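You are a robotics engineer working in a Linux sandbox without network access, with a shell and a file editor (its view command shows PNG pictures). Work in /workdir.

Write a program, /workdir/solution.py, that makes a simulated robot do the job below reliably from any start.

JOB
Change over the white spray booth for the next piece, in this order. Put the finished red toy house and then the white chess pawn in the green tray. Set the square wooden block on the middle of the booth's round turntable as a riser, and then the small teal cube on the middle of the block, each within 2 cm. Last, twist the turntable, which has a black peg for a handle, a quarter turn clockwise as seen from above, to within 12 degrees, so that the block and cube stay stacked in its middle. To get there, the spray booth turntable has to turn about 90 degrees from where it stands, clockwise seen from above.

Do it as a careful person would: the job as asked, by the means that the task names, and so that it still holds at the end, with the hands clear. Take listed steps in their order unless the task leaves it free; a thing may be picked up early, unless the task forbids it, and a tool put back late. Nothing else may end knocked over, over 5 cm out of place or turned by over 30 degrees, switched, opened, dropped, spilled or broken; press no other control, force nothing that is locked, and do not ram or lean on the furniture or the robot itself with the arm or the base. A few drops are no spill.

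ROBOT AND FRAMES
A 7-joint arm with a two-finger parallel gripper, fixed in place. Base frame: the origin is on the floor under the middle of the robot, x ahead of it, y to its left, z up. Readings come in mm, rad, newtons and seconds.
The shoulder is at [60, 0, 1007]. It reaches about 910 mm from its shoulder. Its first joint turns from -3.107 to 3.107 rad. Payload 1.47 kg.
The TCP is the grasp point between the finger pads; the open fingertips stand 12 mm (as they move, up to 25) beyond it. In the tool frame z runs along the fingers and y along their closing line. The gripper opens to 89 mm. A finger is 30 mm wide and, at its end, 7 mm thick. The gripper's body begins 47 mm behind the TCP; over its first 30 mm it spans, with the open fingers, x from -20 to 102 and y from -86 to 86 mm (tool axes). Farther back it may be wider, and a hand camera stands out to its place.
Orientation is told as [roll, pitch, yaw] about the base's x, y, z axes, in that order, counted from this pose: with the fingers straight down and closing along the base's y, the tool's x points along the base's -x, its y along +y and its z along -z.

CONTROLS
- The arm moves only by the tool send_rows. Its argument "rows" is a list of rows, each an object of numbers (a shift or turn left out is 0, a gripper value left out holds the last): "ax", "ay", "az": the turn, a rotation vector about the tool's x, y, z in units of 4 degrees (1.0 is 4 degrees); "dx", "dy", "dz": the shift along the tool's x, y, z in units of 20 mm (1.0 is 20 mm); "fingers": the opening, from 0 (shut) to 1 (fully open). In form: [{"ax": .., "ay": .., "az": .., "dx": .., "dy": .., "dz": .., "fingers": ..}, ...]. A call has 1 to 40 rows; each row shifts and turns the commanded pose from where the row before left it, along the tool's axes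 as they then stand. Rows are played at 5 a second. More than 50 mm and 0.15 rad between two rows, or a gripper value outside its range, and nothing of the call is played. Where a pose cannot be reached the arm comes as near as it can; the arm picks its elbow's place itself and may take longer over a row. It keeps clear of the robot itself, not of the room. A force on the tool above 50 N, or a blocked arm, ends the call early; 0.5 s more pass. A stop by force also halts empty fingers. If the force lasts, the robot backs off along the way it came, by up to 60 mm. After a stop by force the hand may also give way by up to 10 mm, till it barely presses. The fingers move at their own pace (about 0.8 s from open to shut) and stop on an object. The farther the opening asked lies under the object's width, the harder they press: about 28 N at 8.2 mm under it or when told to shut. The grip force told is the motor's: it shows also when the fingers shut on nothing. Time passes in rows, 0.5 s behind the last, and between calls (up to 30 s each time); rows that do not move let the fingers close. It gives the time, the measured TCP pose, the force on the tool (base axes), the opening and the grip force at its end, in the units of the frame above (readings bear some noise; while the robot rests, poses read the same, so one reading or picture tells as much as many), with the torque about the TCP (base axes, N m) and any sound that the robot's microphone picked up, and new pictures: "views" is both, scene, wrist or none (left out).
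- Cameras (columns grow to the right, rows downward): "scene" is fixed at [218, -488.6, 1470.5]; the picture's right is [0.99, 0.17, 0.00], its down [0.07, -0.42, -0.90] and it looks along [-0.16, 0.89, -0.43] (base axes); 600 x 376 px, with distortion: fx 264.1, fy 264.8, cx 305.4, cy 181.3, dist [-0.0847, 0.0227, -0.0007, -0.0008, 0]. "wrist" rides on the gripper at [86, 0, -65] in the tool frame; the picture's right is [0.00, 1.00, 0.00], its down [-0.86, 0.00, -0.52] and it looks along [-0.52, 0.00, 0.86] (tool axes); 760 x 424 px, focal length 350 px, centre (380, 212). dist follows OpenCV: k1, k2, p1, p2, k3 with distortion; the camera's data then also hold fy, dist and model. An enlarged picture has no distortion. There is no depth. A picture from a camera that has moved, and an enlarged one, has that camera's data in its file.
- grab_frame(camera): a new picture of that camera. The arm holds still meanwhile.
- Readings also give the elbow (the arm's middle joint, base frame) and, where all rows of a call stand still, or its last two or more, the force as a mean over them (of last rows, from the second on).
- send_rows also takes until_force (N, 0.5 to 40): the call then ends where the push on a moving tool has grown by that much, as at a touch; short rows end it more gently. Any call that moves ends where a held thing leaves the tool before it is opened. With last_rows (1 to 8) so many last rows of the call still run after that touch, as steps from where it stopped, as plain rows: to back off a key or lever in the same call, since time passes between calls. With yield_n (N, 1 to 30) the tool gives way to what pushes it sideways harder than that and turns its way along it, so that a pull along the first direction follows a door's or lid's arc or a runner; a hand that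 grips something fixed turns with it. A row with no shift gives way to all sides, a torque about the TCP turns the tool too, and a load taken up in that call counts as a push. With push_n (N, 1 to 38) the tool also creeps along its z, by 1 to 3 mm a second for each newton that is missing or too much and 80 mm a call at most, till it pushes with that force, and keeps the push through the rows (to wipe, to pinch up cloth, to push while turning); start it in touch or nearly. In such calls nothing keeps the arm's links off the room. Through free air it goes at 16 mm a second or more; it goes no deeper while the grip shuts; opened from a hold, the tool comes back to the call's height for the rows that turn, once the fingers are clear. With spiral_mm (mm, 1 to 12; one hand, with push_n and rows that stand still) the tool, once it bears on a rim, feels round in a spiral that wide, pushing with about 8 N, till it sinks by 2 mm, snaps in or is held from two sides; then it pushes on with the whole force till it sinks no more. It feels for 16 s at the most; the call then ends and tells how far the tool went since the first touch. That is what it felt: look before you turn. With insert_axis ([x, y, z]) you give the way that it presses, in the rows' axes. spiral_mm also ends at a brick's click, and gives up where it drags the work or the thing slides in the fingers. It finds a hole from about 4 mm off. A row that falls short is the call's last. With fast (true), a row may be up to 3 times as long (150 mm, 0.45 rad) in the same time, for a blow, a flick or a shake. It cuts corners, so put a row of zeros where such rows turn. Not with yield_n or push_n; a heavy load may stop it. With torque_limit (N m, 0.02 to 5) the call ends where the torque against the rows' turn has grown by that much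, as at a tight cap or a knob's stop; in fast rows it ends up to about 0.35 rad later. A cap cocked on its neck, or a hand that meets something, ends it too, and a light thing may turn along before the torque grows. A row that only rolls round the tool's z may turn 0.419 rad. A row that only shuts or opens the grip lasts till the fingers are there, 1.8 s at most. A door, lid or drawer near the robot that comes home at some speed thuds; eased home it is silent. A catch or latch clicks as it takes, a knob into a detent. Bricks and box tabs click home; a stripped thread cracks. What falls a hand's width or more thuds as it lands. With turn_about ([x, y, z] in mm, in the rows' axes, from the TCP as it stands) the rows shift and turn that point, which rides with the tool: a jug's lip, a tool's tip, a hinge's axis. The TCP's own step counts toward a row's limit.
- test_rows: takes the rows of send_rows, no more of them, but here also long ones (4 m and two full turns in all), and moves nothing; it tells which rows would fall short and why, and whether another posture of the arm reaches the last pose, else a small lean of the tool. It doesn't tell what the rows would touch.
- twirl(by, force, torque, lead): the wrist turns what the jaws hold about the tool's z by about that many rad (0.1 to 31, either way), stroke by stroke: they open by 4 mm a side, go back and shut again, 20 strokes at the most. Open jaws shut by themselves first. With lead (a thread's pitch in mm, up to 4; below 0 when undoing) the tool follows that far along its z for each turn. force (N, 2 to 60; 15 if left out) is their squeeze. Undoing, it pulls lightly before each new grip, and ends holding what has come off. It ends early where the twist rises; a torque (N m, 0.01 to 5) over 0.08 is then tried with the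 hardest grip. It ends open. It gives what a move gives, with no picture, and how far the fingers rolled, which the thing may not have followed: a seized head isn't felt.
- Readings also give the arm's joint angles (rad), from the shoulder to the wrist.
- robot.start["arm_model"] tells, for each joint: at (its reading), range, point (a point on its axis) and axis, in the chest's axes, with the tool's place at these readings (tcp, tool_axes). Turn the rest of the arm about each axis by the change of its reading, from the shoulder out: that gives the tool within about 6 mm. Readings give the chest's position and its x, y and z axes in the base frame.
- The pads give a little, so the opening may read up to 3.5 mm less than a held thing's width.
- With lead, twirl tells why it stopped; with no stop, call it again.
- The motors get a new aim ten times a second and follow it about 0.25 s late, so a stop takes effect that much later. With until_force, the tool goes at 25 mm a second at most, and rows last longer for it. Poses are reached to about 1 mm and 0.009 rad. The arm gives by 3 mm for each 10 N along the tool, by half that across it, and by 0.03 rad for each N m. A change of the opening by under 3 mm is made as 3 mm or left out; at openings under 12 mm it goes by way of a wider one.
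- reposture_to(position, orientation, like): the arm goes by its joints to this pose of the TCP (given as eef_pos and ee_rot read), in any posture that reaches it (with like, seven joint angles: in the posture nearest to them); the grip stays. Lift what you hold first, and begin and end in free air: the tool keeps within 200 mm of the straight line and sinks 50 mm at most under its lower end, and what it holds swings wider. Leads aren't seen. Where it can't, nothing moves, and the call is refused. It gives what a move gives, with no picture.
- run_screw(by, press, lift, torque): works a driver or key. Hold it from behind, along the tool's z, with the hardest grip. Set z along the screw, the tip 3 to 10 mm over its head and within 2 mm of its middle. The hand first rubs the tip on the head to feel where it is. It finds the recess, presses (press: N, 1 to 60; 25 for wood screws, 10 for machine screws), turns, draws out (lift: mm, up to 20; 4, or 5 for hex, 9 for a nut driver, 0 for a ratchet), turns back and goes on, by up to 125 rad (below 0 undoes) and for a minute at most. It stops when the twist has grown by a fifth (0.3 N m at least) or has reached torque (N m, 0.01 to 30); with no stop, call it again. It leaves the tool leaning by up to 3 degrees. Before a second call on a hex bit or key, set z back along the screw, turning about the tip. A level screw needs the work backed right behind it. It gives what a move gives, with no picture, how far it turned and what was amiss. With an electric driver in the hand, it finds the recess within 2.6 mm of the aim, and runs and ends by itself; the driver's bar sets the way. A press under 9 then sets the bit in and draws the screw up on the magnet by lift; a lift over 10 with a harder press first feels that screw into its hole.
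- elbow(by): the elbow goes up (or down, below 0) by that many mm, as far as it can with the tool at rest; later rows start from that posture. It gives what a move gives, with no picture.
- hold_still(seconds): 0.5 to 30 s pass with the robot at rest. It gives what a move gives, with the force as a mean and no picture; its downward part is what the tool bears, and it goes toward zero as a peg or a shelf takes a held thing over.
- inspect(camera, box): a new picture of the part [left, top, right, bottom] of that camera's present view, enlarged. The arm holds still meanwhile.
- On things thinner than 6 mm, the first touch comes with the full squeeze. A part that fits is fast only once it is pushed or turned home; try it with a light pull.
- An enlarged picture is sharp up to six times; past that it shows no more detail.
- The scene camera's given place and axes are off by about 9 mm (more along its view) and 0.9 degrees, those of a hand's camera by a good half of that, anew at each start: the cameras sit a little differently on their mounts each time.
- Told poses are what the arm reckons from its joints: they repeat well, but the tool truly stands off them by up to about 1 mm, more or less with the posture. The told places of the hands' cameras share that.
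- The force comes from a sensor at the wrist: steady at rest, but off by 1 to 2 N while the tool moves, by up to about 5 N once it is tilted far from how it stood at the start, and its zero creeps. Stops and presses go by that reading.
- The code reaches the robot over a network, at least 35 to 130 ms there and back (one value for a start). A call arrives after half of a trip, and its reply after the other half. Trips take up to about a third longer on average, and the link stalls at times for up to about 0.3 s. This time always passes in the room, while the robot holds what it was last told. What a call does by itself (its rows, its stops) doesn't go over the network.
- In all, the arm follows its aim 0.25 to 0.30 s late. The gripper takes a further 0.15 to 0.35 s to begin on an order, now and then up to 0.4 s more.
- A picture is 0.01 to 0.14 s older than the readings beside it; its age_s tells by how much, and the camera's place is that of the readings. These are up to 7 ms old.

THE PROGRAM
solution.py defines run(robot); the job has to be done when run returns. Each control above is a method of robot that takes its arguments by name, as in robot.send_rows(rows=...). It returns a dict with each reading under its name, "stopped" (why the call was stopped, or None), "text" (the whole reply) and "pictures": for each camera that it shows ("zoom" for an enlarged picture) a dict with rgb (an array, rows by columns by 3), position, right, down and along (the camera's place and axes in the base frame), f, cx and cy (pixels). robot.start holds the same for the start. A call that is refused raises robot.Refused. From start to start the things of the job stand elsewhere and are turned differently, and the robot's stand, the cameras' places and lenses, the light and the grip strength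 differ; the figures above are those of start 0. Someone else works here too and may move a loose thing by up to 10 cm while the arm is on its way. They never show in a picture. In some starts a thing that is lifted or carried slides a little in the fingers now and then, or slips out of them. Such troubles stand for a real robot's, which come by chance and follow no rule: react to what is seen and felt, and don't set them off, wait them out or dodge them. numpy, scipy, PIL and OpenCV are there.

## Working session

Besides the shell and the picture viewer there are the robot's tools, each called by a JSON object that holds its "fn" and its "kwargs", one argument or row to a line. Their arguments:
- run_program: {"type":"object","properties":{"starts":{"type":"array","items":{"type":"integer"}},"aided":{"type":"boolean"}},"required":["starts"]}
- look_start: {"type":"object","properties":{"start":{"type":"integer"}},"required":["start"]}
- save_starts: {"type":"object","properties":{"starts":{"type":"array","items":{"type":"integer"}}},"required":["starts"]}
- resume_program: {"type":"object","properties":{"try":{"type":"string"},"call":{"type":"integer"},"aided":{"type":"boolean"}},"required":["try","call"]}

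Start 0 reads:
t: 0.0
eef_pos: [384.4, -41.1, 1159.2]
ee_rot: [0.0, 0.0, 0.0]
wrist_force: [0.0, 0.0, 0.0]
wrist_torque: [0.0, 0.0, 0.0]
gripper_width: 88.7
gripper_force: 0.1
joint angles: [-1.415, -0.775, 0.717, 1.881, 0.501, 1.859, 2.438]
elbow: [67.1, 180.0, 1244.0]
chest position: [-0.1, 0.0, 1006.9]
chest axes: [[1.0, -0.0002, 0.0], [0.0002, 1.0, 0.0], [0.0, 0.0, 1.0]]
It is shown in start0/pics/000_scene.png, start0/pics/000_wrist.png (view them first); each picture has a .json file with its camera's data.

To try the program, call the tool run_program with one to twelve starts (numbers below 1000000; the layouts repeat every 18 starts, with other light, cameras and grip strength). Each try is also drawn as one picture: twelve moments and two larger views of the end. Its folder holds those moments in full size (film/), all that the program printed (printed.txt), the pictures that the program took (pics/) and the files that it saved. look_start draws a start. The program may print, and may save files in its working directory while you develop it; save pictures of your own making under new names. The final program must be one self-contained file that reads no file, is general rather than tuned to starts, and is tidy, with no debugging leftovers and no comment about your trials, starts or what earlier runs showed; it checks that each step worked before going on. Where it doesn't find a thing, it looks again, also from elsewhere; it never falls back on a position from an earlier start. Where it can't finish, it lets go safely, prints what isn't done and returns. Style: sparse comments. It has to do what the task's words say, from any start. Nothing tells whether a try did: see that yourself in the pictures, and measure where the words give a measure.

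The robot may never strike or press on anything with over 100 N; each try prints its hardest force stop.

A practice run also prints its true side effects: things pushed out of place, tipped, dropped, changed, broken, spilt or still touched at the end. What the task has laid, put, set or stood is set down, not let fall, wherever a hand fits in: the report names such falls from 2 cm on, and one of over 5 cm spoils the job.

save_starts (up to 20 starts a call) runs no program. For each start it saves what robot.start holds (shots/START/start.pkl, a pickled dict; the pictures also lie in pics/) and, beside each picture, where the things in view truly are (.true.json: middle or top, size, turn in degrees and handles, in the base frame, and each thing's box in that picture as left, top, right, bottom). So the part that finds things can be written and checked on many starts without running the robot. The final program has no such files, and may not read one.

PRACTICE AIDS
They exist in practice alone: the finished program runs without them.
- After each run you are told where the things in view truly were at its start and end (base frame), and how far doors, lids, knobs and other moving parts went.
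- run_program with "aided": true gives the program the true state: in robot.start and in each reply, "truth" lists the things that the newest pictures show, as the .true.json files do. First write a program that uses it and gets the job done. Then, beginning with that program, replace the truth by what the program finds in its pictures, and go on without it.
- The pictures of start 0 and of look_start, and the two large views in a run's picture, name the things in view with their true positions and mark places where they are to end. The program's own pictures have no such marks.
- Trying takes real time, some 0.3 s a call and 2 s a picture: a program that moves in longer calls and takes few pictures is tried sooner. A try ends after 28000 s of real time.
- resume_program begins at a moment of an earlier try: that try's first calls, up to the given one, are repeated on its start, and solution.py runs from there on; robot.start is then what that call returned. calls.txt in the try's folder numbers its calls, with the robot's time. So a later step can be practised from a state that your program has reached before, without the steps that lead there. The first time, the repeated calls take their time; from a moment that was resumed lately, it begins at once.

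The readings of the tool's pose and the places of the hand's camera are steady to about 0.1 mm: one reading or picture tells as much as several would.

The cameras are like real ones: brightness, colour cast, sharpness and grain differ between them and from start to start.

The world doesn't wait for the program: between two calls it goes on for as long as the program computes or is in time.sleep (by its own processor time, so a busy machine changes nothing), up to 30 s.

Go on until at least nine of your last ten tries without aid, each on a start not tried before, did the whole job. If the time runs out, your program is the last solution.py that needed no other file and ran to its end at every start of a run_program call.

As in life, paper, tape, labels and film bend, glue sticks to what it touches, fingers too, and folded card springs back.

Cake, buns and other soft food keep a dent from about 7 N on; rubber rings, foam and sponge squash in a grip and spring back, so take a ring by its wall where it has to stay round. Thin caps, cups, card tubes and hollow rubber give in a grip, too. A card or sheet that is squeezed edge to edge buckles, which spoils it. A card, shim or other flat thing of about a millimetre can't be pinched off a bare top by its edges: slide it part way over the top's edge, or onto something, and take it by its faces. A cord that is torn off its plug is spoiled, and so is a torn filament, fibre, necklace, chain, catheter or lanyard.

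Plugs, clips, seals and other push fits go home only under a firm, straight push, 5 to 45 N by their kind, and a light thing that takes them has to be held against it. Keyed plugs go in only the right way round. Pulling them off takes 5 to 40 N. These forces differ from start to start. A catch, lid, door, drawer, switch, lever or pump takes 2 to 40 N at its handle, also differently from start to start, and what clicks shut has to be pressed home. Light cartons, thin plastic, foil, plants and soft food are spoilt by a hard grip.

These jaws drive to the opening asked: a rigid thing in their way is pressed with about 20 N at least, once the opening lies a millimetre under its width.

```bash
cd /workdir; ls -laR . | head -50; cat start0/pics/*.json; nproc; free -g; python3 -c "import cv2, scipy, numpy; print(cv2.__version__, scipy.__version__, numpy.__version__)"; pip list 2>/dev/null
```

```text
.:
total 16
drwxr-xr-x  4 agent agent 4096 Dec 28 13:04 .
drwxr-xr-x 22 root  root  4096 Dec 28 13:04 ..
drwxr-xr-x  2 agent agent 4096 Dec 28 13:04 pics
drwxr-xr-x  3 agent agent 4096 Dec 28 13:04 start0

./pics:
total 8
drwxr-xr-x 2 agent agent 4096 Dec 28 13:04 .
drwxr-xr-x 4 agent agent 4096 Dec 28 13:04 ..

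./start0:
total 12
drwxr-xr-x 3 agent agent 4096 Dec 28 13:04 .
drwxr-xr-x 4 agent agent 4096 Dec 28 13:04 ..
drwxr-xr-x 2 agent agent 4096 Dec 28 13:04 pics

./start0/pics:
total 880
drwxr-xr-x 2 agent agent   4096 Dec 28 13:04 .
drwxr-xr-x 3 agent agent   4096 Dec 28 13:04 ..
-rw-r--r-- 1 agent agent    276 Jan  1  1970 000_scene.json
-rw-r--r-- 1 agent agent 384226 Jan  1  1970 000_scene.png
-rw-r--r-- 1 agent agent    194 Jan  1  1970 000_wrist.json
-rw-r--r-- 1 agent agent 498870 Jan  1  1970 000_wrist.png
{"position": [218.0, -488.6, 1470.5], "right": [0.9851, 0.1717, 0.0], "down": [0.0735, -0.4217, -0.9038], "along": [-0.1552, 0.8903, -0.4281], "f": 264.1, "cx": 305.4, "cy": 181.3, "fy": 264.8, "dist": [-0.0847, 0.0227, -0.0007, -0.0008, 0], "model": "radial", "age_s": 0.022}{"position": [298.2, -41.3, 1224.4], "right": [0.0001, 1.0, -0.0014], "down": [0.8558, 0.0006, 0.5173], "along": [0.5173, -0.0012, -0.8558], "f": 349.9, "cx": 380.0, "cy": 212.0, "age_s": 0.028}2
               total        used        free      shared  buff/cache   available
Mem:               3           0           3           0           0           3
Swap:              0           0           0
4.12.0 1.16.1 2.3.5
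```

View /workdir/start0/pics/000_scene.png

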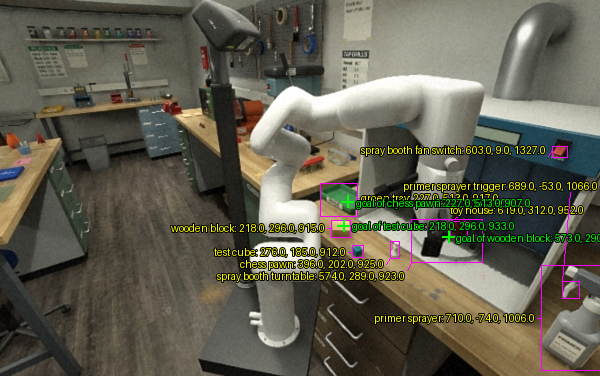

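View /workdir/start0/pics/000_wrist.png

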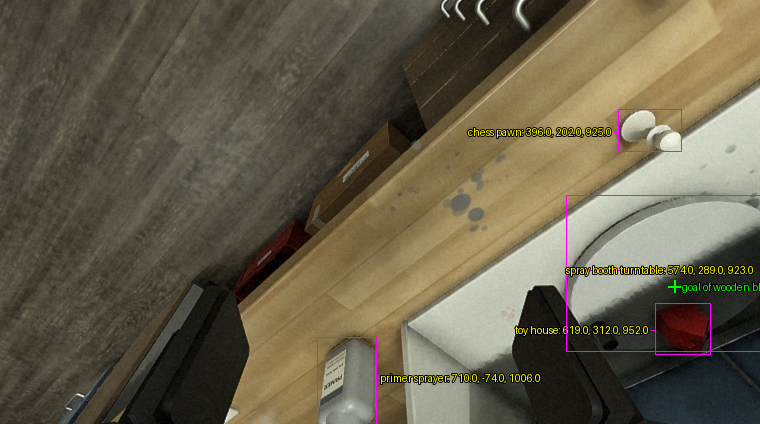

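{"fn": "save_starts", "kwargs": {
  "starts": [0,1,2,3,4,5,6,7,8,9,10,11,12,13,14,15,16,17]
}}

```text
shots/0: start.pkl, pics/000_scene.true.json, pics/000_wrist.true.json
shots/1: start.pkl, pics/000_scene.true.json, pics/000_wrist.true.json
shots/2: start.pkl, pics/000_scene.true.json, pics/000_wrist.true.json
shots/3: start.pkl, pics/000_scene.true.json, pics/000_wrist.true.json
shots/4: start.pkl, pics/000_scene.true.json, pics/000_wrist.true.json
shots/5: start.pkl, pics/000_scene.true.json, pics/000_wrist.true.json
shots/6: start.pkl, pics/000_scene.true.json, pics/000_wrist.true.json
shots/7: start.pkl, pics/000_scene.true.json, pics/000_wrist.true.json
shots/8: start.pkl, pics/000_scene.true.json, pics/000_wrist.true.json
shots/9: start.pkl, pics/000_scene.true.json, pics/000_wrist.true.json
shots/10: start.pkl, pics/000_scene.true.json, pics/000_wrist.true.json
shots/11: start.pkl, pics/000_scene.true.json, pics/000_wrist.true.json
shots/12: start.pkl, pics/000_scene.true.json, pics/000_wrist.true.json
shots/13: start.pkl, pics/000_scene.true.json, pics/000_wrist.true.json
shots/14: start.pkl, pics/000_scene.true.json, pics/000_wrist.true.json
shots/15: start.pkl, pics/000_scene.true.json, pics/000_wrist.true.json
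shots/16: start.pkl, pics/000_scene.true.json, pics/000_wrist.true.json
shots/17: start.pkl, pics/000_scene.true.json, pics/000_wrist.true.json
```

```bash
cd /workdir; ls -R shots/0; cat shots/0/pics/*.true.json; python3 -c "
import pickle
d=pickle.load(open('shots/0/start.pkl','rb'))
for k,v in d.items():
    if k=='pictures':
        for c,p in v.items(): print(c,{a:(b if a!='rgb' else b.shape) for a,b in p.items()})
    else: print(k,repr(v))
"
```

```text
shots/0:
pics
start.pkl

shots/0/pics:
000_scene.json
000_scene.png
000_scene.true.json
000_wrist.json
000_wrist.png
000_wrist.true.json
{"time_s": 0.0, "things": [{"name": "toy house", "centre": [619.0, 312.0, 952.0], "size": [40.0, 32.0, 44.0], "yaw": -70.0, "tilt": 0, "foot_top_z": [930.0, 974.0], "box": [450, 221, 467, 236]}, {"name": "green tray", "centre": [227.0, 513.0, 917.0], "size": [200.0, 130.0, 35.0], "yaw": -42.0, "tilt": 0, "foot_top_z": [900.0, 935.0], "box": [320, 183, 357, 216]}, {"name": "chess pawn", "centre": [396.0, 202.0, 925.0], "size": [30.0, 30.0, 51.0], "yaw": 64.0, "tilt": 0, "foot_top_z": [900.0, 951.0], "box": [390, 241, 399, 258]}, {"name": "wooden block", "centre": [218.0, 296.0, 915.0], "size": [60.0, 60.0, 30.0], "yaw": -174.0, "tilt": 0, "foot_top_z": [900.0, 930.0], "box": [331, 220, 350, 237]}, {"name": "spray booth turntable top", "top": [573.0, 290.0, 930.0], "size": [140.0, 140.0], "yaw": -45.0}, {"name": "test cube", "centre": [276.0, 185.0, 912.0], "size": [25.0, 25.0, 25.0], "yaw": 125.0, "tilt": 0, "foot_top_z": [900.0, 925.0], "box": [352, 245, 363, 257]}, {"name": "spray booth turntable", "centre": [574.0, 289.0, 923.0], "handles": [[636.0, 226.0, 947.0]], "moves": "turns", "axis": [0.0, 0.0, 1.0], "pivot": [573.0, 290.0, 920.0], "now": -0.0, "shut_open": [0.0, 360.0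], "box": [411, 219, 482, 262]}, {"name": "spray booth fan switch", "centre": [603.0, 9.0, 1327.0], "handles": [[599.0, 5.0, 1324.0]], "moves": "turns", "axis": [-0.71, 0.71, 0.0], "pivot": [612.0, 18.0, 1332.0], "now": -0.0, "shut_open": [0.0, 50.0], "box": [552, 146, 567, 157]}, {"name": "primer sprayer trigger", "centre": [689.0, -53.0, 1066.0], "handles": [[684.0, -48.0, 1061.0], [684.0, -48.0, 1061.0]], "moves": "turns", "axis": [-0.71, -0.71, 0.0], "pivot": [692.0, -56.0, 1085.0], "now": -0.0, "shut_open": [0.0, 20.0], "box": [562, 281, 579, 298]}, {"name": "primer sprayer", "centre": [710.0, -74.0, 1006.0], "size": [98.0, 50.0, 212.0], "yaw": -45.0, "tilt": 0, "foot_top_z": [900.0, 1112.0], "box": [541, 265, 617, 370]}]}{"time_s": 0.0, "things": [{"name": "toy house", "centre": [619.0, 312.0, 952.0], "size": [40.0, 32.0, 44.0], "yaw": -70.0, "tilt": 0, "foot_top_z": [930.0, 974.0], "box": [655, 303, 710, 354]}, {"name": "green tray", "centre": [227.0, 513.0, 917.0], "size": [200.0, 130.0, 35.0], "yaw": -42.0, "tilt": 0, "foot_top_z": [900.0, 935.0]}, {"name": "chess pawn", "centre": [396.0, 202.0, 925.0], "size": [30.0, 30.0, 51.0], "yaw": 64.0, "tilt": 0, "foot_top_z": [900.0, 951.0], "box": [618, 109, 681, 151]}, {"name": "wooden block", "centre": [218.0, 296.0, 915.0], "size": [60.0, 60.0, 30.0], "yaw": -174.0, "tilt": 0, "foot_top_z": [900.0, 930.0]}, {"name": "spray booth turntable top", "top": [573.0, 290.0, 930.0], "size": [140.0, 140.0], "yaw": -45.0}, {"name": "test cube", "centre": [276.0, 185.0, 912.0], "size": [25.0, 25.0, 25.0], "yaw": 125.0, "tilt": 0, "foot_top_z": [900.0, 925.0]}, {"name": "spray booth turntable", "centre": [574.0, 289.0, 923.0], "handles": [[636.0, 226.0, 947.0]], "moves": "turns", "axis": [0.0, 0.0, 1.0], "pivot": [573.0, 290.0,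 920.0], "now": -0.0, "shut_open": [0.0, 360.0], "box": [566, 195, 760, 351]}, {"name": "spray booth fan switch", "centre": [603.0, 9.0, 1327.0], "handles": [[599.0, 5.0, 1324.0]], "moves": "turns", "axis": [-0.71, 0.71, 0.0], "pivot": [612.0, 18.0, 1332.0], "now": -0.0, "shut_open": [0.0, 50.0]}, {"name": "primer sprayer trigger", "centre": [689.0, -53.0, 1066.0], "handles": [[684.0, -48.0, 1061.0], [684.0, -48.0, 1061.0]], "moves": "turns", "axis": [-0.71, -0.71, 0.0], "pivot": [692.0, -56.0, 1085.0], "now": -0.0, "shut_open": [0.0, 20.0]}, {"name": "primer sprayer", "centre": [710.0, -74.0, 1006.0], "size": [98.0, 50.0, 212.0], "yaw": -45.0, "tilt": 0, "foot_top_z": [900.0, 1112.0], "box": [317, 337, 376, 424]}]}stopped None
text 't: 0.0\neef_pos: [384.4, -41.1, 1159.2]\nee_rot: [0.0, 0.0, 0.0]\nwrist_force: [0.0, 0.0, 0.0]\nwrist_torque: [0.0, 0.0, 0.0]\ngripper_width: 88.7\ngripper_force: 0.1\njoint angles: [-1.415, -0.775, 0.717, 1.881, 0.501, 1.859, 2.438]\nelbow: [67.1, 180.0, 1244.0]\nchest position: [-0.1, 0.0, 1006.9]\nchest axes: [[1.0, -0.0002, 0.0], [0.0002, 1.0, 0.0], [0.0, 0.0, 1.0]]'
t 0.0
eef_pos [384.4, -41.1, 1159.2]
ee_rot [0.0, 0.0, 0.0]
wrist_force [0.0, 0.0, 0.0]
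wrist_torque [0.0, 0.0, 0.0]
gripper_width 88.7
gripper_force 0.1
joint angles [-1.415, -0.775, 0.717, 1.881, 0.501, 1.859, 2.438]
elbow [67.1, 180.0, 1244.0]
chest position [-0.1, 0.0, 1006.9]
chest axes [[1.0, -0.0002, 0.0], [0.0002, 1.0, 0.0], [0.0, 0.0, 1.0]]
scene {'position': array([ 218. , -488.6, 1470.5]), 'right': array([0.9851, 0.1717, 0.    ]), 'down': array([ 0.0735, -0.4217, -0.9038]), 'along': array([-0.1552,  0.8903, -0.4281]), 'f': 264.1, 'cx': 305.4, 'cy': 181.3, 'fy': 264.8, 'dist': array([-0.0847,  0.0227, -0.0007, -0.0008,  0.    ]), 'model': 'radial', 'age_s': 0.022, 'rgb': (376, 600, 3)}
wrist {'position': array([ 298.2,  -41.3, 1224.4]), 'right': array([ 1.0e-04,  1.0e+00, -1.4e-03]), 'down': array([8.558e-01, 6.000e-04, 5.173e-01]), 'along': array([ 0.5173, -0.0012, -0.8558]), 'f': 349.9, 'cx': 380.0, 'cy': 212.0, 'age_s': 0.028, 'rgb': (424, 760, 3)}
arm_model {'at': [-1.41529, -0.77528, 0.71803, 1.88216, 0.50039, 1.8579, 2.43805], 'range': [[-3.05433, 3.05433], [-2.02458, 2.05949], [-3.05433, 3.05433], [-0.05236, 3.15905], [-3.05433, 3.05433], [-1.65806, 3.10669], [-3.05433, 3.05433]], 'point': [[60.0, 0.0, 0.0], [60.0, 0.0, 0.0], [28.2, 202.6, 209.3], [66.7, 180.1, 236.9], [326.6, 8.3, 399.0], [326.6, 8.3, 399.0], [384.5, -41.0, 302.0]], 'axis': [[0.0, 0.0, 1.0], [0.9879, 0.1549, 0.0], [-0.1084, 0.6915, 0.7142], [0.6713, 0.5808, -0.4605], [0.7312, -0.6208, 0.2829], [0.6473, 0.7622, -0.0004], [-0.0005, -0.0001, -1.0]], 'slides': [False, False, False, False, False, False, False], 'tcp': [384.4, -41.0, 152.2], 'tool_axes': [[-1.0, 0.0005, 0.0005], [0.0005, 1.0, -0.0001], [-0.0005, -0.0001, -1.0]]}
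```

```bash
cd /workdir; cat > tab.py <<'E'
import json,pickle,numpy as np
for s in range(18):
    d=pickle.load(open(f'shots/{s}/start.pkl','rb'))
    T={}
    for c in ('scene','wrist'):
        for t in json.load(open(f'shots/{s}/pics/000_{c}.true.json'))['things']: T[t['name']]=t
    print('==',s,d['eef_pos'],d['ee_rot'],d['chest position'],d['pictures']['scene']['position'], d['joint angles'])
    for n,t in T.items():
        print('   ',n,t.get('centre',t.get('top')),t.get('size'),t.get('yaw'),t.get('handles',''),t.get('now',''))
E
python3 tab.py
python3 - <<'E'
import pickle,numpy as np,cv2
for c in ('scene','wrist'):
  for k in range(3):
    ims=[pickle.load(open(f'/workdir/shots/{s}/start.pkl','rb'))['pictures'][c]['rgb'] for s in range(k*6,k*6+6)]
    m=np.vstack([np.hstack(ims[i*2:i*2+2]) for i in range(3)])
    cv2.imwrite(f'/workdir/m_{c}{k}.png',m[...,::-1])
E
```

```text
== 0 [384.4, -41.1, 1159.2] [0.0, 0.0, 0.0] [-0.1, 0.0, 1006.9] [ 218.  -488.6 1470.5] [-1.415, -0.775, 0.717, 1.881, 0.501, 1.859, 2.438]
    toy house [619.0, 312.0, 952.0] [40.0, 32.0, 44.0] -70.0  
    green tray [227.0, 513.0, 917.0] [200.0, 130.0, 35.0] -42.0  
    chess pawn [396.0, 202.0, 925.0] [30.0, 30.0, 51.0] 64.0  
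    wooden block [218.0, 296.0, 915.0] [60.0, 60.0, 30.0] -174.0  
    spray booth turntable top [573.0, 290.0, 930.0] [140.0, 140.0] -45.0  
    test cube [276.0, 185.0, 912.0] [25.0, 25.0, 25.0] 125.0  
    spray booth turntable [574.0, 289.0, 923.0] None None [[636.0, 226.0, 947.0]] -0.0
    spray booth fan switch [603.0, 9.0, 1327.0] None None [[599.0, 5.0, 1324.0]] -0.0
    primer sprayer trigger [689.0, -53.0, 1066.0] None None [[684.0, -48.0, 1061.0], [684.0, -48.0, 1061.0]] -0.0
    primer sprayer [710.0, -74.0, 1006.0] [98.0, 50.0, 212.0] -45.0  
== 1 [214.4, -327.5, 1212.9] [0.0, 0.0, 0.002] [0.0, -0.0, 1006.8] [  57.   641.9 1469. ] [-1.129, -0.272, 0.0, 1.604, 0.0, 1.81, 2.011]
    toy house [576.0, -391.0, 952.0] [40.0, 32.0, 44.0] -43.0  
    green tray [805.0, -34.0, 917.0] [200.0, 130.0, 35.0] -151.0  
    chess pawn [503.0, -252.0, 925.0] [30.0, 30.0, 51.0] -13.0  
    wooden block [620.0, 19.0, 915.0] [60.0, 60.0, 30.0] 51.0  
    spray booth turntable top [608.0, -396.0, 930.0] [140.0, 140.0] -135.0  
    test cube [543.0, -89.0, 912.0] [25.0, 25.0, 25.0] 31.0  
    spray booth turntable [607.0, -397.0, 923.0] None None [[545.0, -459.0, 947.0]] -0.0
    spray booth fan switch [328.0, -426.0, 1327.0] None None [[324.0, -423.0, 1324.0]] -0.0
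    primer sprayer trigger [279.0, -499.0, 1066.0] None None [[284.0, -494.0, 1061.0], [284.0, -494.0, 1061.0]] -0.0
    primer sprayer [258.0, -520.0, 1006.0] [98.0, 50.0, 212.0] -135.0  
== 2 [341.2, 178.0, 1160.5] [0.0, 0.0, 0.0] [-0.1, 0.0, 1007.0] [ 405.1 -489.2 1471.4] [1.058, -0.471, -0.339, 1.899, -0.154, 1.689, -2.407]
    toy house [463.0, 505.0, 952.0] [40.0, 32.0, 44.0] -60.0  
    green tray [44.0, 754.0, 917.0] [200.0, 130.0, 35.0] 29.0  
    chess pawn [224.0, 457.0, 925.0] [30.0, 30.0, 51.0] 47.0  
    wooden block [85.0, 535.0, 915.0] [60.0, 60.0, 30.0] 156.0  
    spray booth turntable top [431.0, 573.0, 930.0] [140.0, 140.0] -45.0  
    test cube [158.0, 501.0, 912.0] [25.0, 25.0, 25.0] 145.0  
    spray booth turntable [432.0, 572.0, 923.0] None None [[495.0, 509.0, 947.0]] 0.0
    spray booth fan switch [462.0, 292.0, 1327.0] None None [[458.0, 288.0, 1324.0]] -0.0
    primer sprayer trigger [578.0, 223.0, 1066.0] None None [[573.0, 228.0, 1061.0], [573.0, 228.0, 1061.0]] -0.0
    primer sprayer [599.0, 202.0, 1006.0] [98.0, 50.0, 212.0] -45.0  
== 3 [30.3, 318.6, 1253.0] [0.0, -0.002, 0.0] [0.1, 0.3, 1006.9] [ 399.8 -487.9 1632. ] [1.649, -0.332, 0.01, 1.524, 0.002, 1.95, -1.482]
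    toy house [396.0, 591.0, 952.0] [40.0, 32.0, 44.0] -112.0  
    green tray [27.0, 775.0, 917.0] [200.0, 130.0, 35.0] 23.0  
    chess pawn [304.0, 392.0, 925.0] [30.0, 30.0, 51.0] 127.0  
    wooden block [155.0, 647.0, 915.0] [60.0, 60.0, 30.0] -32.0  
    spray booth turntable top [431.0, 643.0, 930.0] [140.0, 140.0] -45.0  
    test cube [67.0, 605.0, 912.0] [25.0, 25.0, 25.0] 158.0  
    spray booth turntable [432.0, 643.0, 923.0] None None [[495.0, 580.0, 947.0]] -0.0
    spray booth fan switch [462.0, 363.0, 1327.0] None None [[458.0, 359.0, 1324.0]] -0.0
== 4 [296.8, 120.5, 1223.5] [0.002, 0.0, 0.0] [-0.0, -0.0, 1007.0] [  58.9  645.8 1469.8] [1.107, -0.609, -0.332, 1.777, -0.201, 1.939, -2.386]
    toy house [636.0, 97.0, 952.0] [40.0, 32.0, 44.0] -108.0  
    green tray [432.0, 534.0, 917.0] [200.0, 130.0, 35.0] 89.0  
    chess pawn [403.0, -124.0, 925.0] [30.0, 30.0, 51.0] 26.0  
    wooden block [427.0, 324.0, 915.0] [60.0, 60.0, 30.0] -9.0  
    spray booth turntable top [660.0, 150.0, 930.0] [140.0, 140.0] -90.0  
    test cube [421.0, 390.0, 912.0] [25.0, 25.0, 25.0] 78.0  
    spray booth turntable [660.0, 149.0, 923.0] None None [[660.0, 60.0, 947.0]] 0.0
    spray booth fan switch [483.0, -70.0, 1327.0] None None [[478.0, -70.0, 1324.0]] -0.0
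    primer sprayer trigger [500.0, -232.0, 1066.0] None None [[500.0, -225.0, 1061.0], [500.0, -225.0, 1061.0]] -0.0
== 5 [260.6, 350.4, 1185.3] [0.0, 0.0, 0.0] [-0.0, 0.1, 1007.0] [ 394.  -492.2 1467.8] [1.042, -0.176, 0.009, 1.597, 0.002, 1.719, -2.093]
    toy house [285.0, 581.0, 952.0] [40.0, 32.0, 44.0] -165.0  
    green tray [-21.0, 754.0, 917.0] [200.0, 130.0, 35.0] -98.0  
    chess pawn [201.0, 472.0, 925.0] [30.0, 30.0, 51.0] 128.0  
    wooden block [56.0, 572.0, 915.0] [60.0, 60.0, 30.0] 134.0  
    spray booth turntable top [361.0, 573.0, 930.0] [140.0, 140.0] -45.0  
    test cube [108.0, 450.0, 912.0] [25.0, 25.0, 25.0] -42.0  
    spray booth turntable [362.0, 572.0, 923.0] None None [[424.0, 509.0, 947.0]] 0.0
    spray booth fan switch [391.0, 292.0, 1327.0] None None [[387.0, 288.0, 1324.0]] -0.0
    primer sprayer trigger [473.0, 234.0, 1066.0] None None [[468.0, 239.0, 1061.0], [468.0, 239.0, 1061.0]] -0.0
    primer sprayer [494.0, 213.0, 1006.0] [98.0, 50.0, 212.0] -45.0  
== 6 [381.2, -89.2, 1238.9] [0.0, 0.0, 0.002] [-0.1, 0.0, 1006.9] [  59.   496.5 1467.6] [-1.761, -0.663, 0.771, 1.517, 0.511, 2.077, 2.299]
    toy house [604.0, 164.0, 952.0] [40.0, 32.0, 44.0] -112.0  
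    green tray [444.0, 489.0, 917.0] [200.0, 130.0, 35.0] 58.0  
    chess pawn [402.0, -191.0, 925.0] [30.0, 30.0, 51.0] -16.0  
    wooden block [393.0, 233.0, 915.0] [60.0, 60.0, 30.0] -88.0  
    spray booth turntable top [660.0, 100.0, 930.0] [140.0, 140.0] -90.0  
    test cube [403.0, 157.0, 912.0] [25.0, 25.0, 25.0] 12.0  
    spray booth turntable [660.0, 99.0, 923.0] None None [[660.0, 10.0, 947.0]] -0.0
    spray booth fan switch [483.0, -120.0, 1327.0] None None [[478.0, -120.0, 1324.0]] -0.0
    primer sprayer trigger [500.0, -287.0, 1066.0] None None [[500.0, -280.0, 1061.0], [500.0, -280.0, 1061.0]] -0.0
    primer sprayer [500.0, -317.0, 1006.0] [98.0, 50.0, 212.0] -90.0  
== 7 [328.9, 162.0, 1166.7] [0.0, 0.0, 0.001] [0.0, -0.1, 1007.1] [ 393.9 -639.4 1472.4] [1.087, -0.536, -0.351, 1.918, -0.178, 1.728, -2.389]
    toy house [432.0, 498.0, 952.0] [40.0, 32.0, 44.0] 125.0  
    green tray [15.0, 706.0, 917.0] [200.0, 130.0, 35.0] 31.0  
    chess pawn [295.0, 346.0, 925.0] [30.0, 30.0, 51.0] -34.0  
    wooden block [99.0, 577.0, 915.0] [60.0, 60.0, 30.0] 38.0  
    test cube [181.0, 484.0, 912.0] [25.0, 25.0, 25.0] -10.0  
    spray booth turntable [432.0, 572.0, 923.0] None None [[495.0, 509.0, 947.0]] 0.0
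    spray booth fan switch [462.0, 292.0, 1327.0] None None [[458.0, 288.0, 1324.0]] -0.0
    primer sprayer trigger [542.0, 235.0, 1066.0] None None [[537.0, 240.0, 1061.0], [537.0, 240.0, 1061.0]] -0.0
    primer sprayer [563.0, 214.0, 1006.0] [98.0, 50.0, 212.0] -45.0  
== 8 [389.5, 249.2, 1211.6] [0.002, 0.0, 0.002] [0.2, 0.1, 1007.1] [ 226.6  647.8 1625.2] [0.628, -0.105, 0.016, 1.442, 0.003, 1.803, -2.498]
    toy house [713.0, 123.0, 952.0] [40.0, 32.0, 44.0] -166.0  
    green tray [457.0, 528.0, 917.0] [200.0, 130.0, 35.0] -160.0  
    chess pawn [481.0, 259.0, 925.0] [30.0, 30.0, 51.0] -50.0  
    wooden block [404.0, 297.0, 915.0] [60.0, 60.0, 30.0] -61.0  
    spray booth turntable top [660.0, 150.0, 930.0] [140.0, 140.0] -90.0  
    test cube [395.0, 213.0, 912.0] [25.0, 25.0, 25.0] 0.0  
    spray booth turntable [660.0, 149.0, 923.0] None None [[660.0, 60.0, 947.0]] 0.0
== 9 [336.9, 253.1, 1170.9] [0.002, -0.002, -0.002] [0.2, 0.1, 1007.0] [ 221.3 -488.9 1469.7] [0.747, -0.288, -0.005, 1.749, -0.002, 1.679, -2.398]
    toy house [591.0, 320.0, 952.0] [40.0, 32.0, 44.0] -76.0  
    green tray [331.0, 600.0, 917.0] [200.0, 130.0, 35.0] 75.0  
    chess pawn [526.0, 92.0, 925.0] [30.0, 30.0, 51.0] -166.0  
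    wooden block [413.0, 327.0, 915.0] [60.0, 60.0, 30.0] -123.0  
    spray booth turntable top [644.0, 360.0, 930.0] [140.0, 140.0] -45.0  
    test cube [391.0, 244.0, 912.0] [25.0, 25.0, 25.0] -142.0  
    spray booth turntable [644.0, 360.0, 923.0] None None [[707.0, 297.0, 947.0]] -0.0
    spray booth fan switch [674.0, 80.0, 1327.0] None None [[670.0, 76.0, 1324.0]] -0.0
== 10 [291.4, 234.5, 1181.3] [0.002, 0.0, -0.002] [0.1, 0.1, 1007.0] [ 230.3 -643.1 1472.7] [0.812, -0.422, -0.014, 1.829, -0.005, 1.733, -2.342]
    toy house [590.0, 284.0, 952.0] [40.0, 32.0, 44.0] -171.0  
    green tray [342.0, 528.0, 917.0] [200.0, 130.0, 35.0] 63.0  
    chess pawn [443.0, 257.0, 925.0] [30.0, 30.0, 51.0] 179.0  
    wooden block [327.0, 257.0, 915.0] [60.0, 60.0, 30.0] -79.0  
    spray booth turntable top [643.0, 290.0, 930.0] [140.0, 140.0] -45.0  
    test cube [378.0, 165.0, 912.0] [25.0, 25.0, 25.0] 128.0  
    spray booth turntable [644.0, 289.0, 923.0] None None [[707.0, 226.0, 947.0]] 0.0
== 11 [-47.1, 417.2, 1186.5] [-0.002, 0.0, 0.0] [-0.1, 0.0, 1007.1] [  51.1  494.8 1464.3] [1.798, -0.08, 0.023, 1.494, 0.002, 1.73, -1.321]
    toy house [451.0, 590.0, 952.0] [40.0, 32.0, 44.0] 49.0  
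    green tray [5.0, 726.0, 917.0] [200.0, 130.0, 35.0] -152.0  
    chess pawn [291.0, 430.0, 925.0] [30.0, 30.0, 51.0] -153.0  
    wooden block [121.0, 524.0, 915.0] [60.0, 60.0, 30.0] -51.0  
    spray booth turntable top [431.0, 573.0, 930.0] [140.0, 140.0] -45.0  
    test cube [176.0, 473.0, 912.0] [25.0, 25.0, 25.0] 51.0  
    spray booth turntable [432.0, 572.0, 923.0] None None [[495.0, 509.0, 947.0]] 0.0
== 12 [376.1, -199.3, 1189.9] [0.0, 0.002, 0.002] [-0.2, -0.1, 1006.8] [ 228.9  648.1 1627. ] [-0.667, -0.271, 0.082, 1.672, 0.023, 1.74, 2.555]
    toy house [760.0, 122.0, 952.0] [40.0, 32.0, 44.0] -161.0  
    green tray [511.0, 534.0, 917.0] [200.0, 130.0, 35.0] -66.0  
    chess pawn [461.0, -72.0, 925.0] [30.0, 30.0, 51.0] 63.0  
    wooden block [431.0, 303.0, 915.0] [60.0, 60.0, 30.0] 31.0  
    spray booth turntable top [710.0, 150.0, 930.0] [140.0, 140.0] -90.0  
    test cube [460.0, 204.0, 912.0] [25.0, 25.0, 25.0] 141.0  
    spray booth turntable [710.0, 149.0, 923.0] None None [[710.0, 60.0, 947.0]] -0.0
    primer sprayer trigger [576.0, -201.0, 1066.0] None None [[576.0, -194.0, 1061.0], [576.0, -194.0, 1061.0]] -0.0
    spray booth fan switch [533.0, -70.0, 1327.0] None None [[528.0, -70.0, 1324.0]] -0.0
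    primer sprayer [576.0, -231.0, 1006.0] [98.0, 50.0, 212.0] -90.0  
    coaster with transfer [480.0, -500.0, 902.0] [90.0, 90.0, 5.0] -88.0  
== 13 [304.4, 246.2, 1238.5] [0.0, 0.0, 0.0] [0.1, -0.2, 1007.0] [  58.4  496.9 1466.9] [0.813, -0.276, -0.017, 1.524, -0.005, 1.894, -2.347]
    toy house [608.0, 205.0, 952.0] [40.0, 32.0, 44.0] 180.0  
    green tray [473.0, 534.0, 917.0] [200.0, 130.0, 35.0] -92.0  
    chess pawn [460.0, -81.0, 925.0] [30.0, 30.0, 51.0] 63.0  
    wooden block [401.0, 361.0, 915.0] [60.0, 60.0, 30.0] -116.0  
    spray booth turntable top [660.0, 150.0, 930.0] [140.0, 140.0] -90.0  
    test cube [414.0, 233.0, 912.0] [25.0, 25.0, 25.0] 39.0  
    spray booth turntable [660.0, 149.0, 923.0] None None [[660.0, 60.0, 947.0]] 0.0
    spray booth fan switch [483.0, -70.0, 1327.0] None None [[478.0, -70.0, 1324.0]] -0.0
== 14 [240.8, 368.8, 1209.0] [-0.001, 0.0, -0.002] [0.1, 0.1, 1007.1] [ 400.7 -487.6 1475. ] [1.1, -0.117, 0.014, 1.463, 0.002, 1.796, -2.026]
    toy house [455.0, 452.0, 952.0] [40.0, 32.0, 44.0] 3.0  
    green tray [101.0, 518.0, 917.0] [200.0, 130.0, 35.0] 50.0  
    chess pawn [383.0, 237.0, 925.0] [30.0, 30.0, 51.0] -128.0  
    wooden block [173.0, 411.0, 915.0] [60.0, 60.0, 30.0] -128.0  
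    spray booth turntable top [502.0, 431.0, 930.0] [140.0, 140.0] -45.0  
    test cube [223.0, 358.0, 912.0] [25.0, 25.0, 25.0] 17.0  
    spray booth turntable [503.0, 430.0, 923.0] None None [[566.0, 368.0, 947.0]] -0.0
    spray booth fan switch [533.0, 151.0, 1327.0] None None [[529.0, 147.0, 1324.0]] -0.0
== 15 [418.2, 86.3, 1181.7] [0.0, 0.0, 0.0] [0.1, -0.1, 1007.0] [ 396.5 -491.1 1467.4] [1.672, -0.661, -0.86, 1.686, -0.511, 1.883, -2.384]
    toy house [539.0, 242.0, 952.0] [40.0, 32.0, 44.0] 49.0  
    green tray [243.0, 508.0, 917.0] [200.0, 130.0, 35.0] 50.0  
    chess pawn [530.0, 90.0, 925.0] [30.0, 30.0, 51.0] 102.0  
    wooden block [264.0, 258.0, 915.0] [60.0, 60.0, 30.0] -70.0  
    spray booth turntable top [573.0, 290.0, 930.0] [140.0, 140.0] -45.0  
    test cube [285.0, 169.0, 912.0] [25.0, 25.0, 25.0] 57.0  
    spray booth turntable [574.0, 289.0, 923.0] None None [[636.0, 226.0, 947.0]] 0.0
    spray booth fan switch [603.0, 9.0, 1327.0] None None [[599.0, 5.0, 1324.0]] -0.0
    primer sprayer trigger [672.0, -36.0, 1066.0] None None [[668.0, -31.0, 1061.0], [668.0, -31.0, 1061.0]] -0.0
    primer sprayer [693.0, -57.0, 1006.0] [98.0, 50.0, 212.0] -45.0  
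== 16 [390.5, -10.8, 1207.1] [0.0, 0.0, 0.002] [0.3, 0.0, 1006.9] [  52.8  638.3 1631.5] [1.326, -0.695, -0.733, 1.679, -0.482, 1.97, -2.621]
    toy house [503.0, -350.0, 952.0] [40.0, 32.0, 44.0] -140.0  
    green tray [757.0, 36.0, 917.0] [200.0, 130.0, 35.0] 123.0  
    chess pawn [279.0, -272.0, 925.0] [30.0, 30.0, 51.0] -100.0  
    wooden block [561.0, -87.0, 915.0] [60.0, 60.0, 30.0] 57.0  
    spray booth turntable top [573.0, -360.0, 930.0] [140.0, 140.0] -135.0  
    test cube [592.0, 15.0, 912.0] [25.0, 25.0, 25.0] -3.0  
    spray booth turntable [572.0, -361.0, 923.0] None None [[509.0, -424.0, 947.0]] -0.0
== 17 [-4.5, 356.5, 1226.7] [0.0, 0.0, 0.0] [-0.1, -0.1, 1007.0] [  49.   495.  1464.2] [1.74, -0.25, 0.009, 1.539, 0.002, 1.852, -1.395]
    toy house [460.0, 508.0, 952.0] [40.0, 32.0, 44.0] -65.0  
    green tray [57.0, 662.0, 917.0] [200.0, 130.0, 35.0] -119.0  
    chess pawn [268.0, 439.0, 925.0] [30.0, 30.0, 51.0] 8.0  
    wooden block [140.0, 503.0, 915.0] [60.0, 60.0, 30.0] -14.0  
    spray booth turntable top [467.0, 537.0, 930.0] [140.0, 140.0] -45.0  
    test cube [202.0, 423.0, 912.0] [25.0, 25.0, 25.0] 111.0  
    spray booth turntable [468.0, 536.0, 923.0] None None [[530.0, 474.0, 947.0]] 0.0
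```

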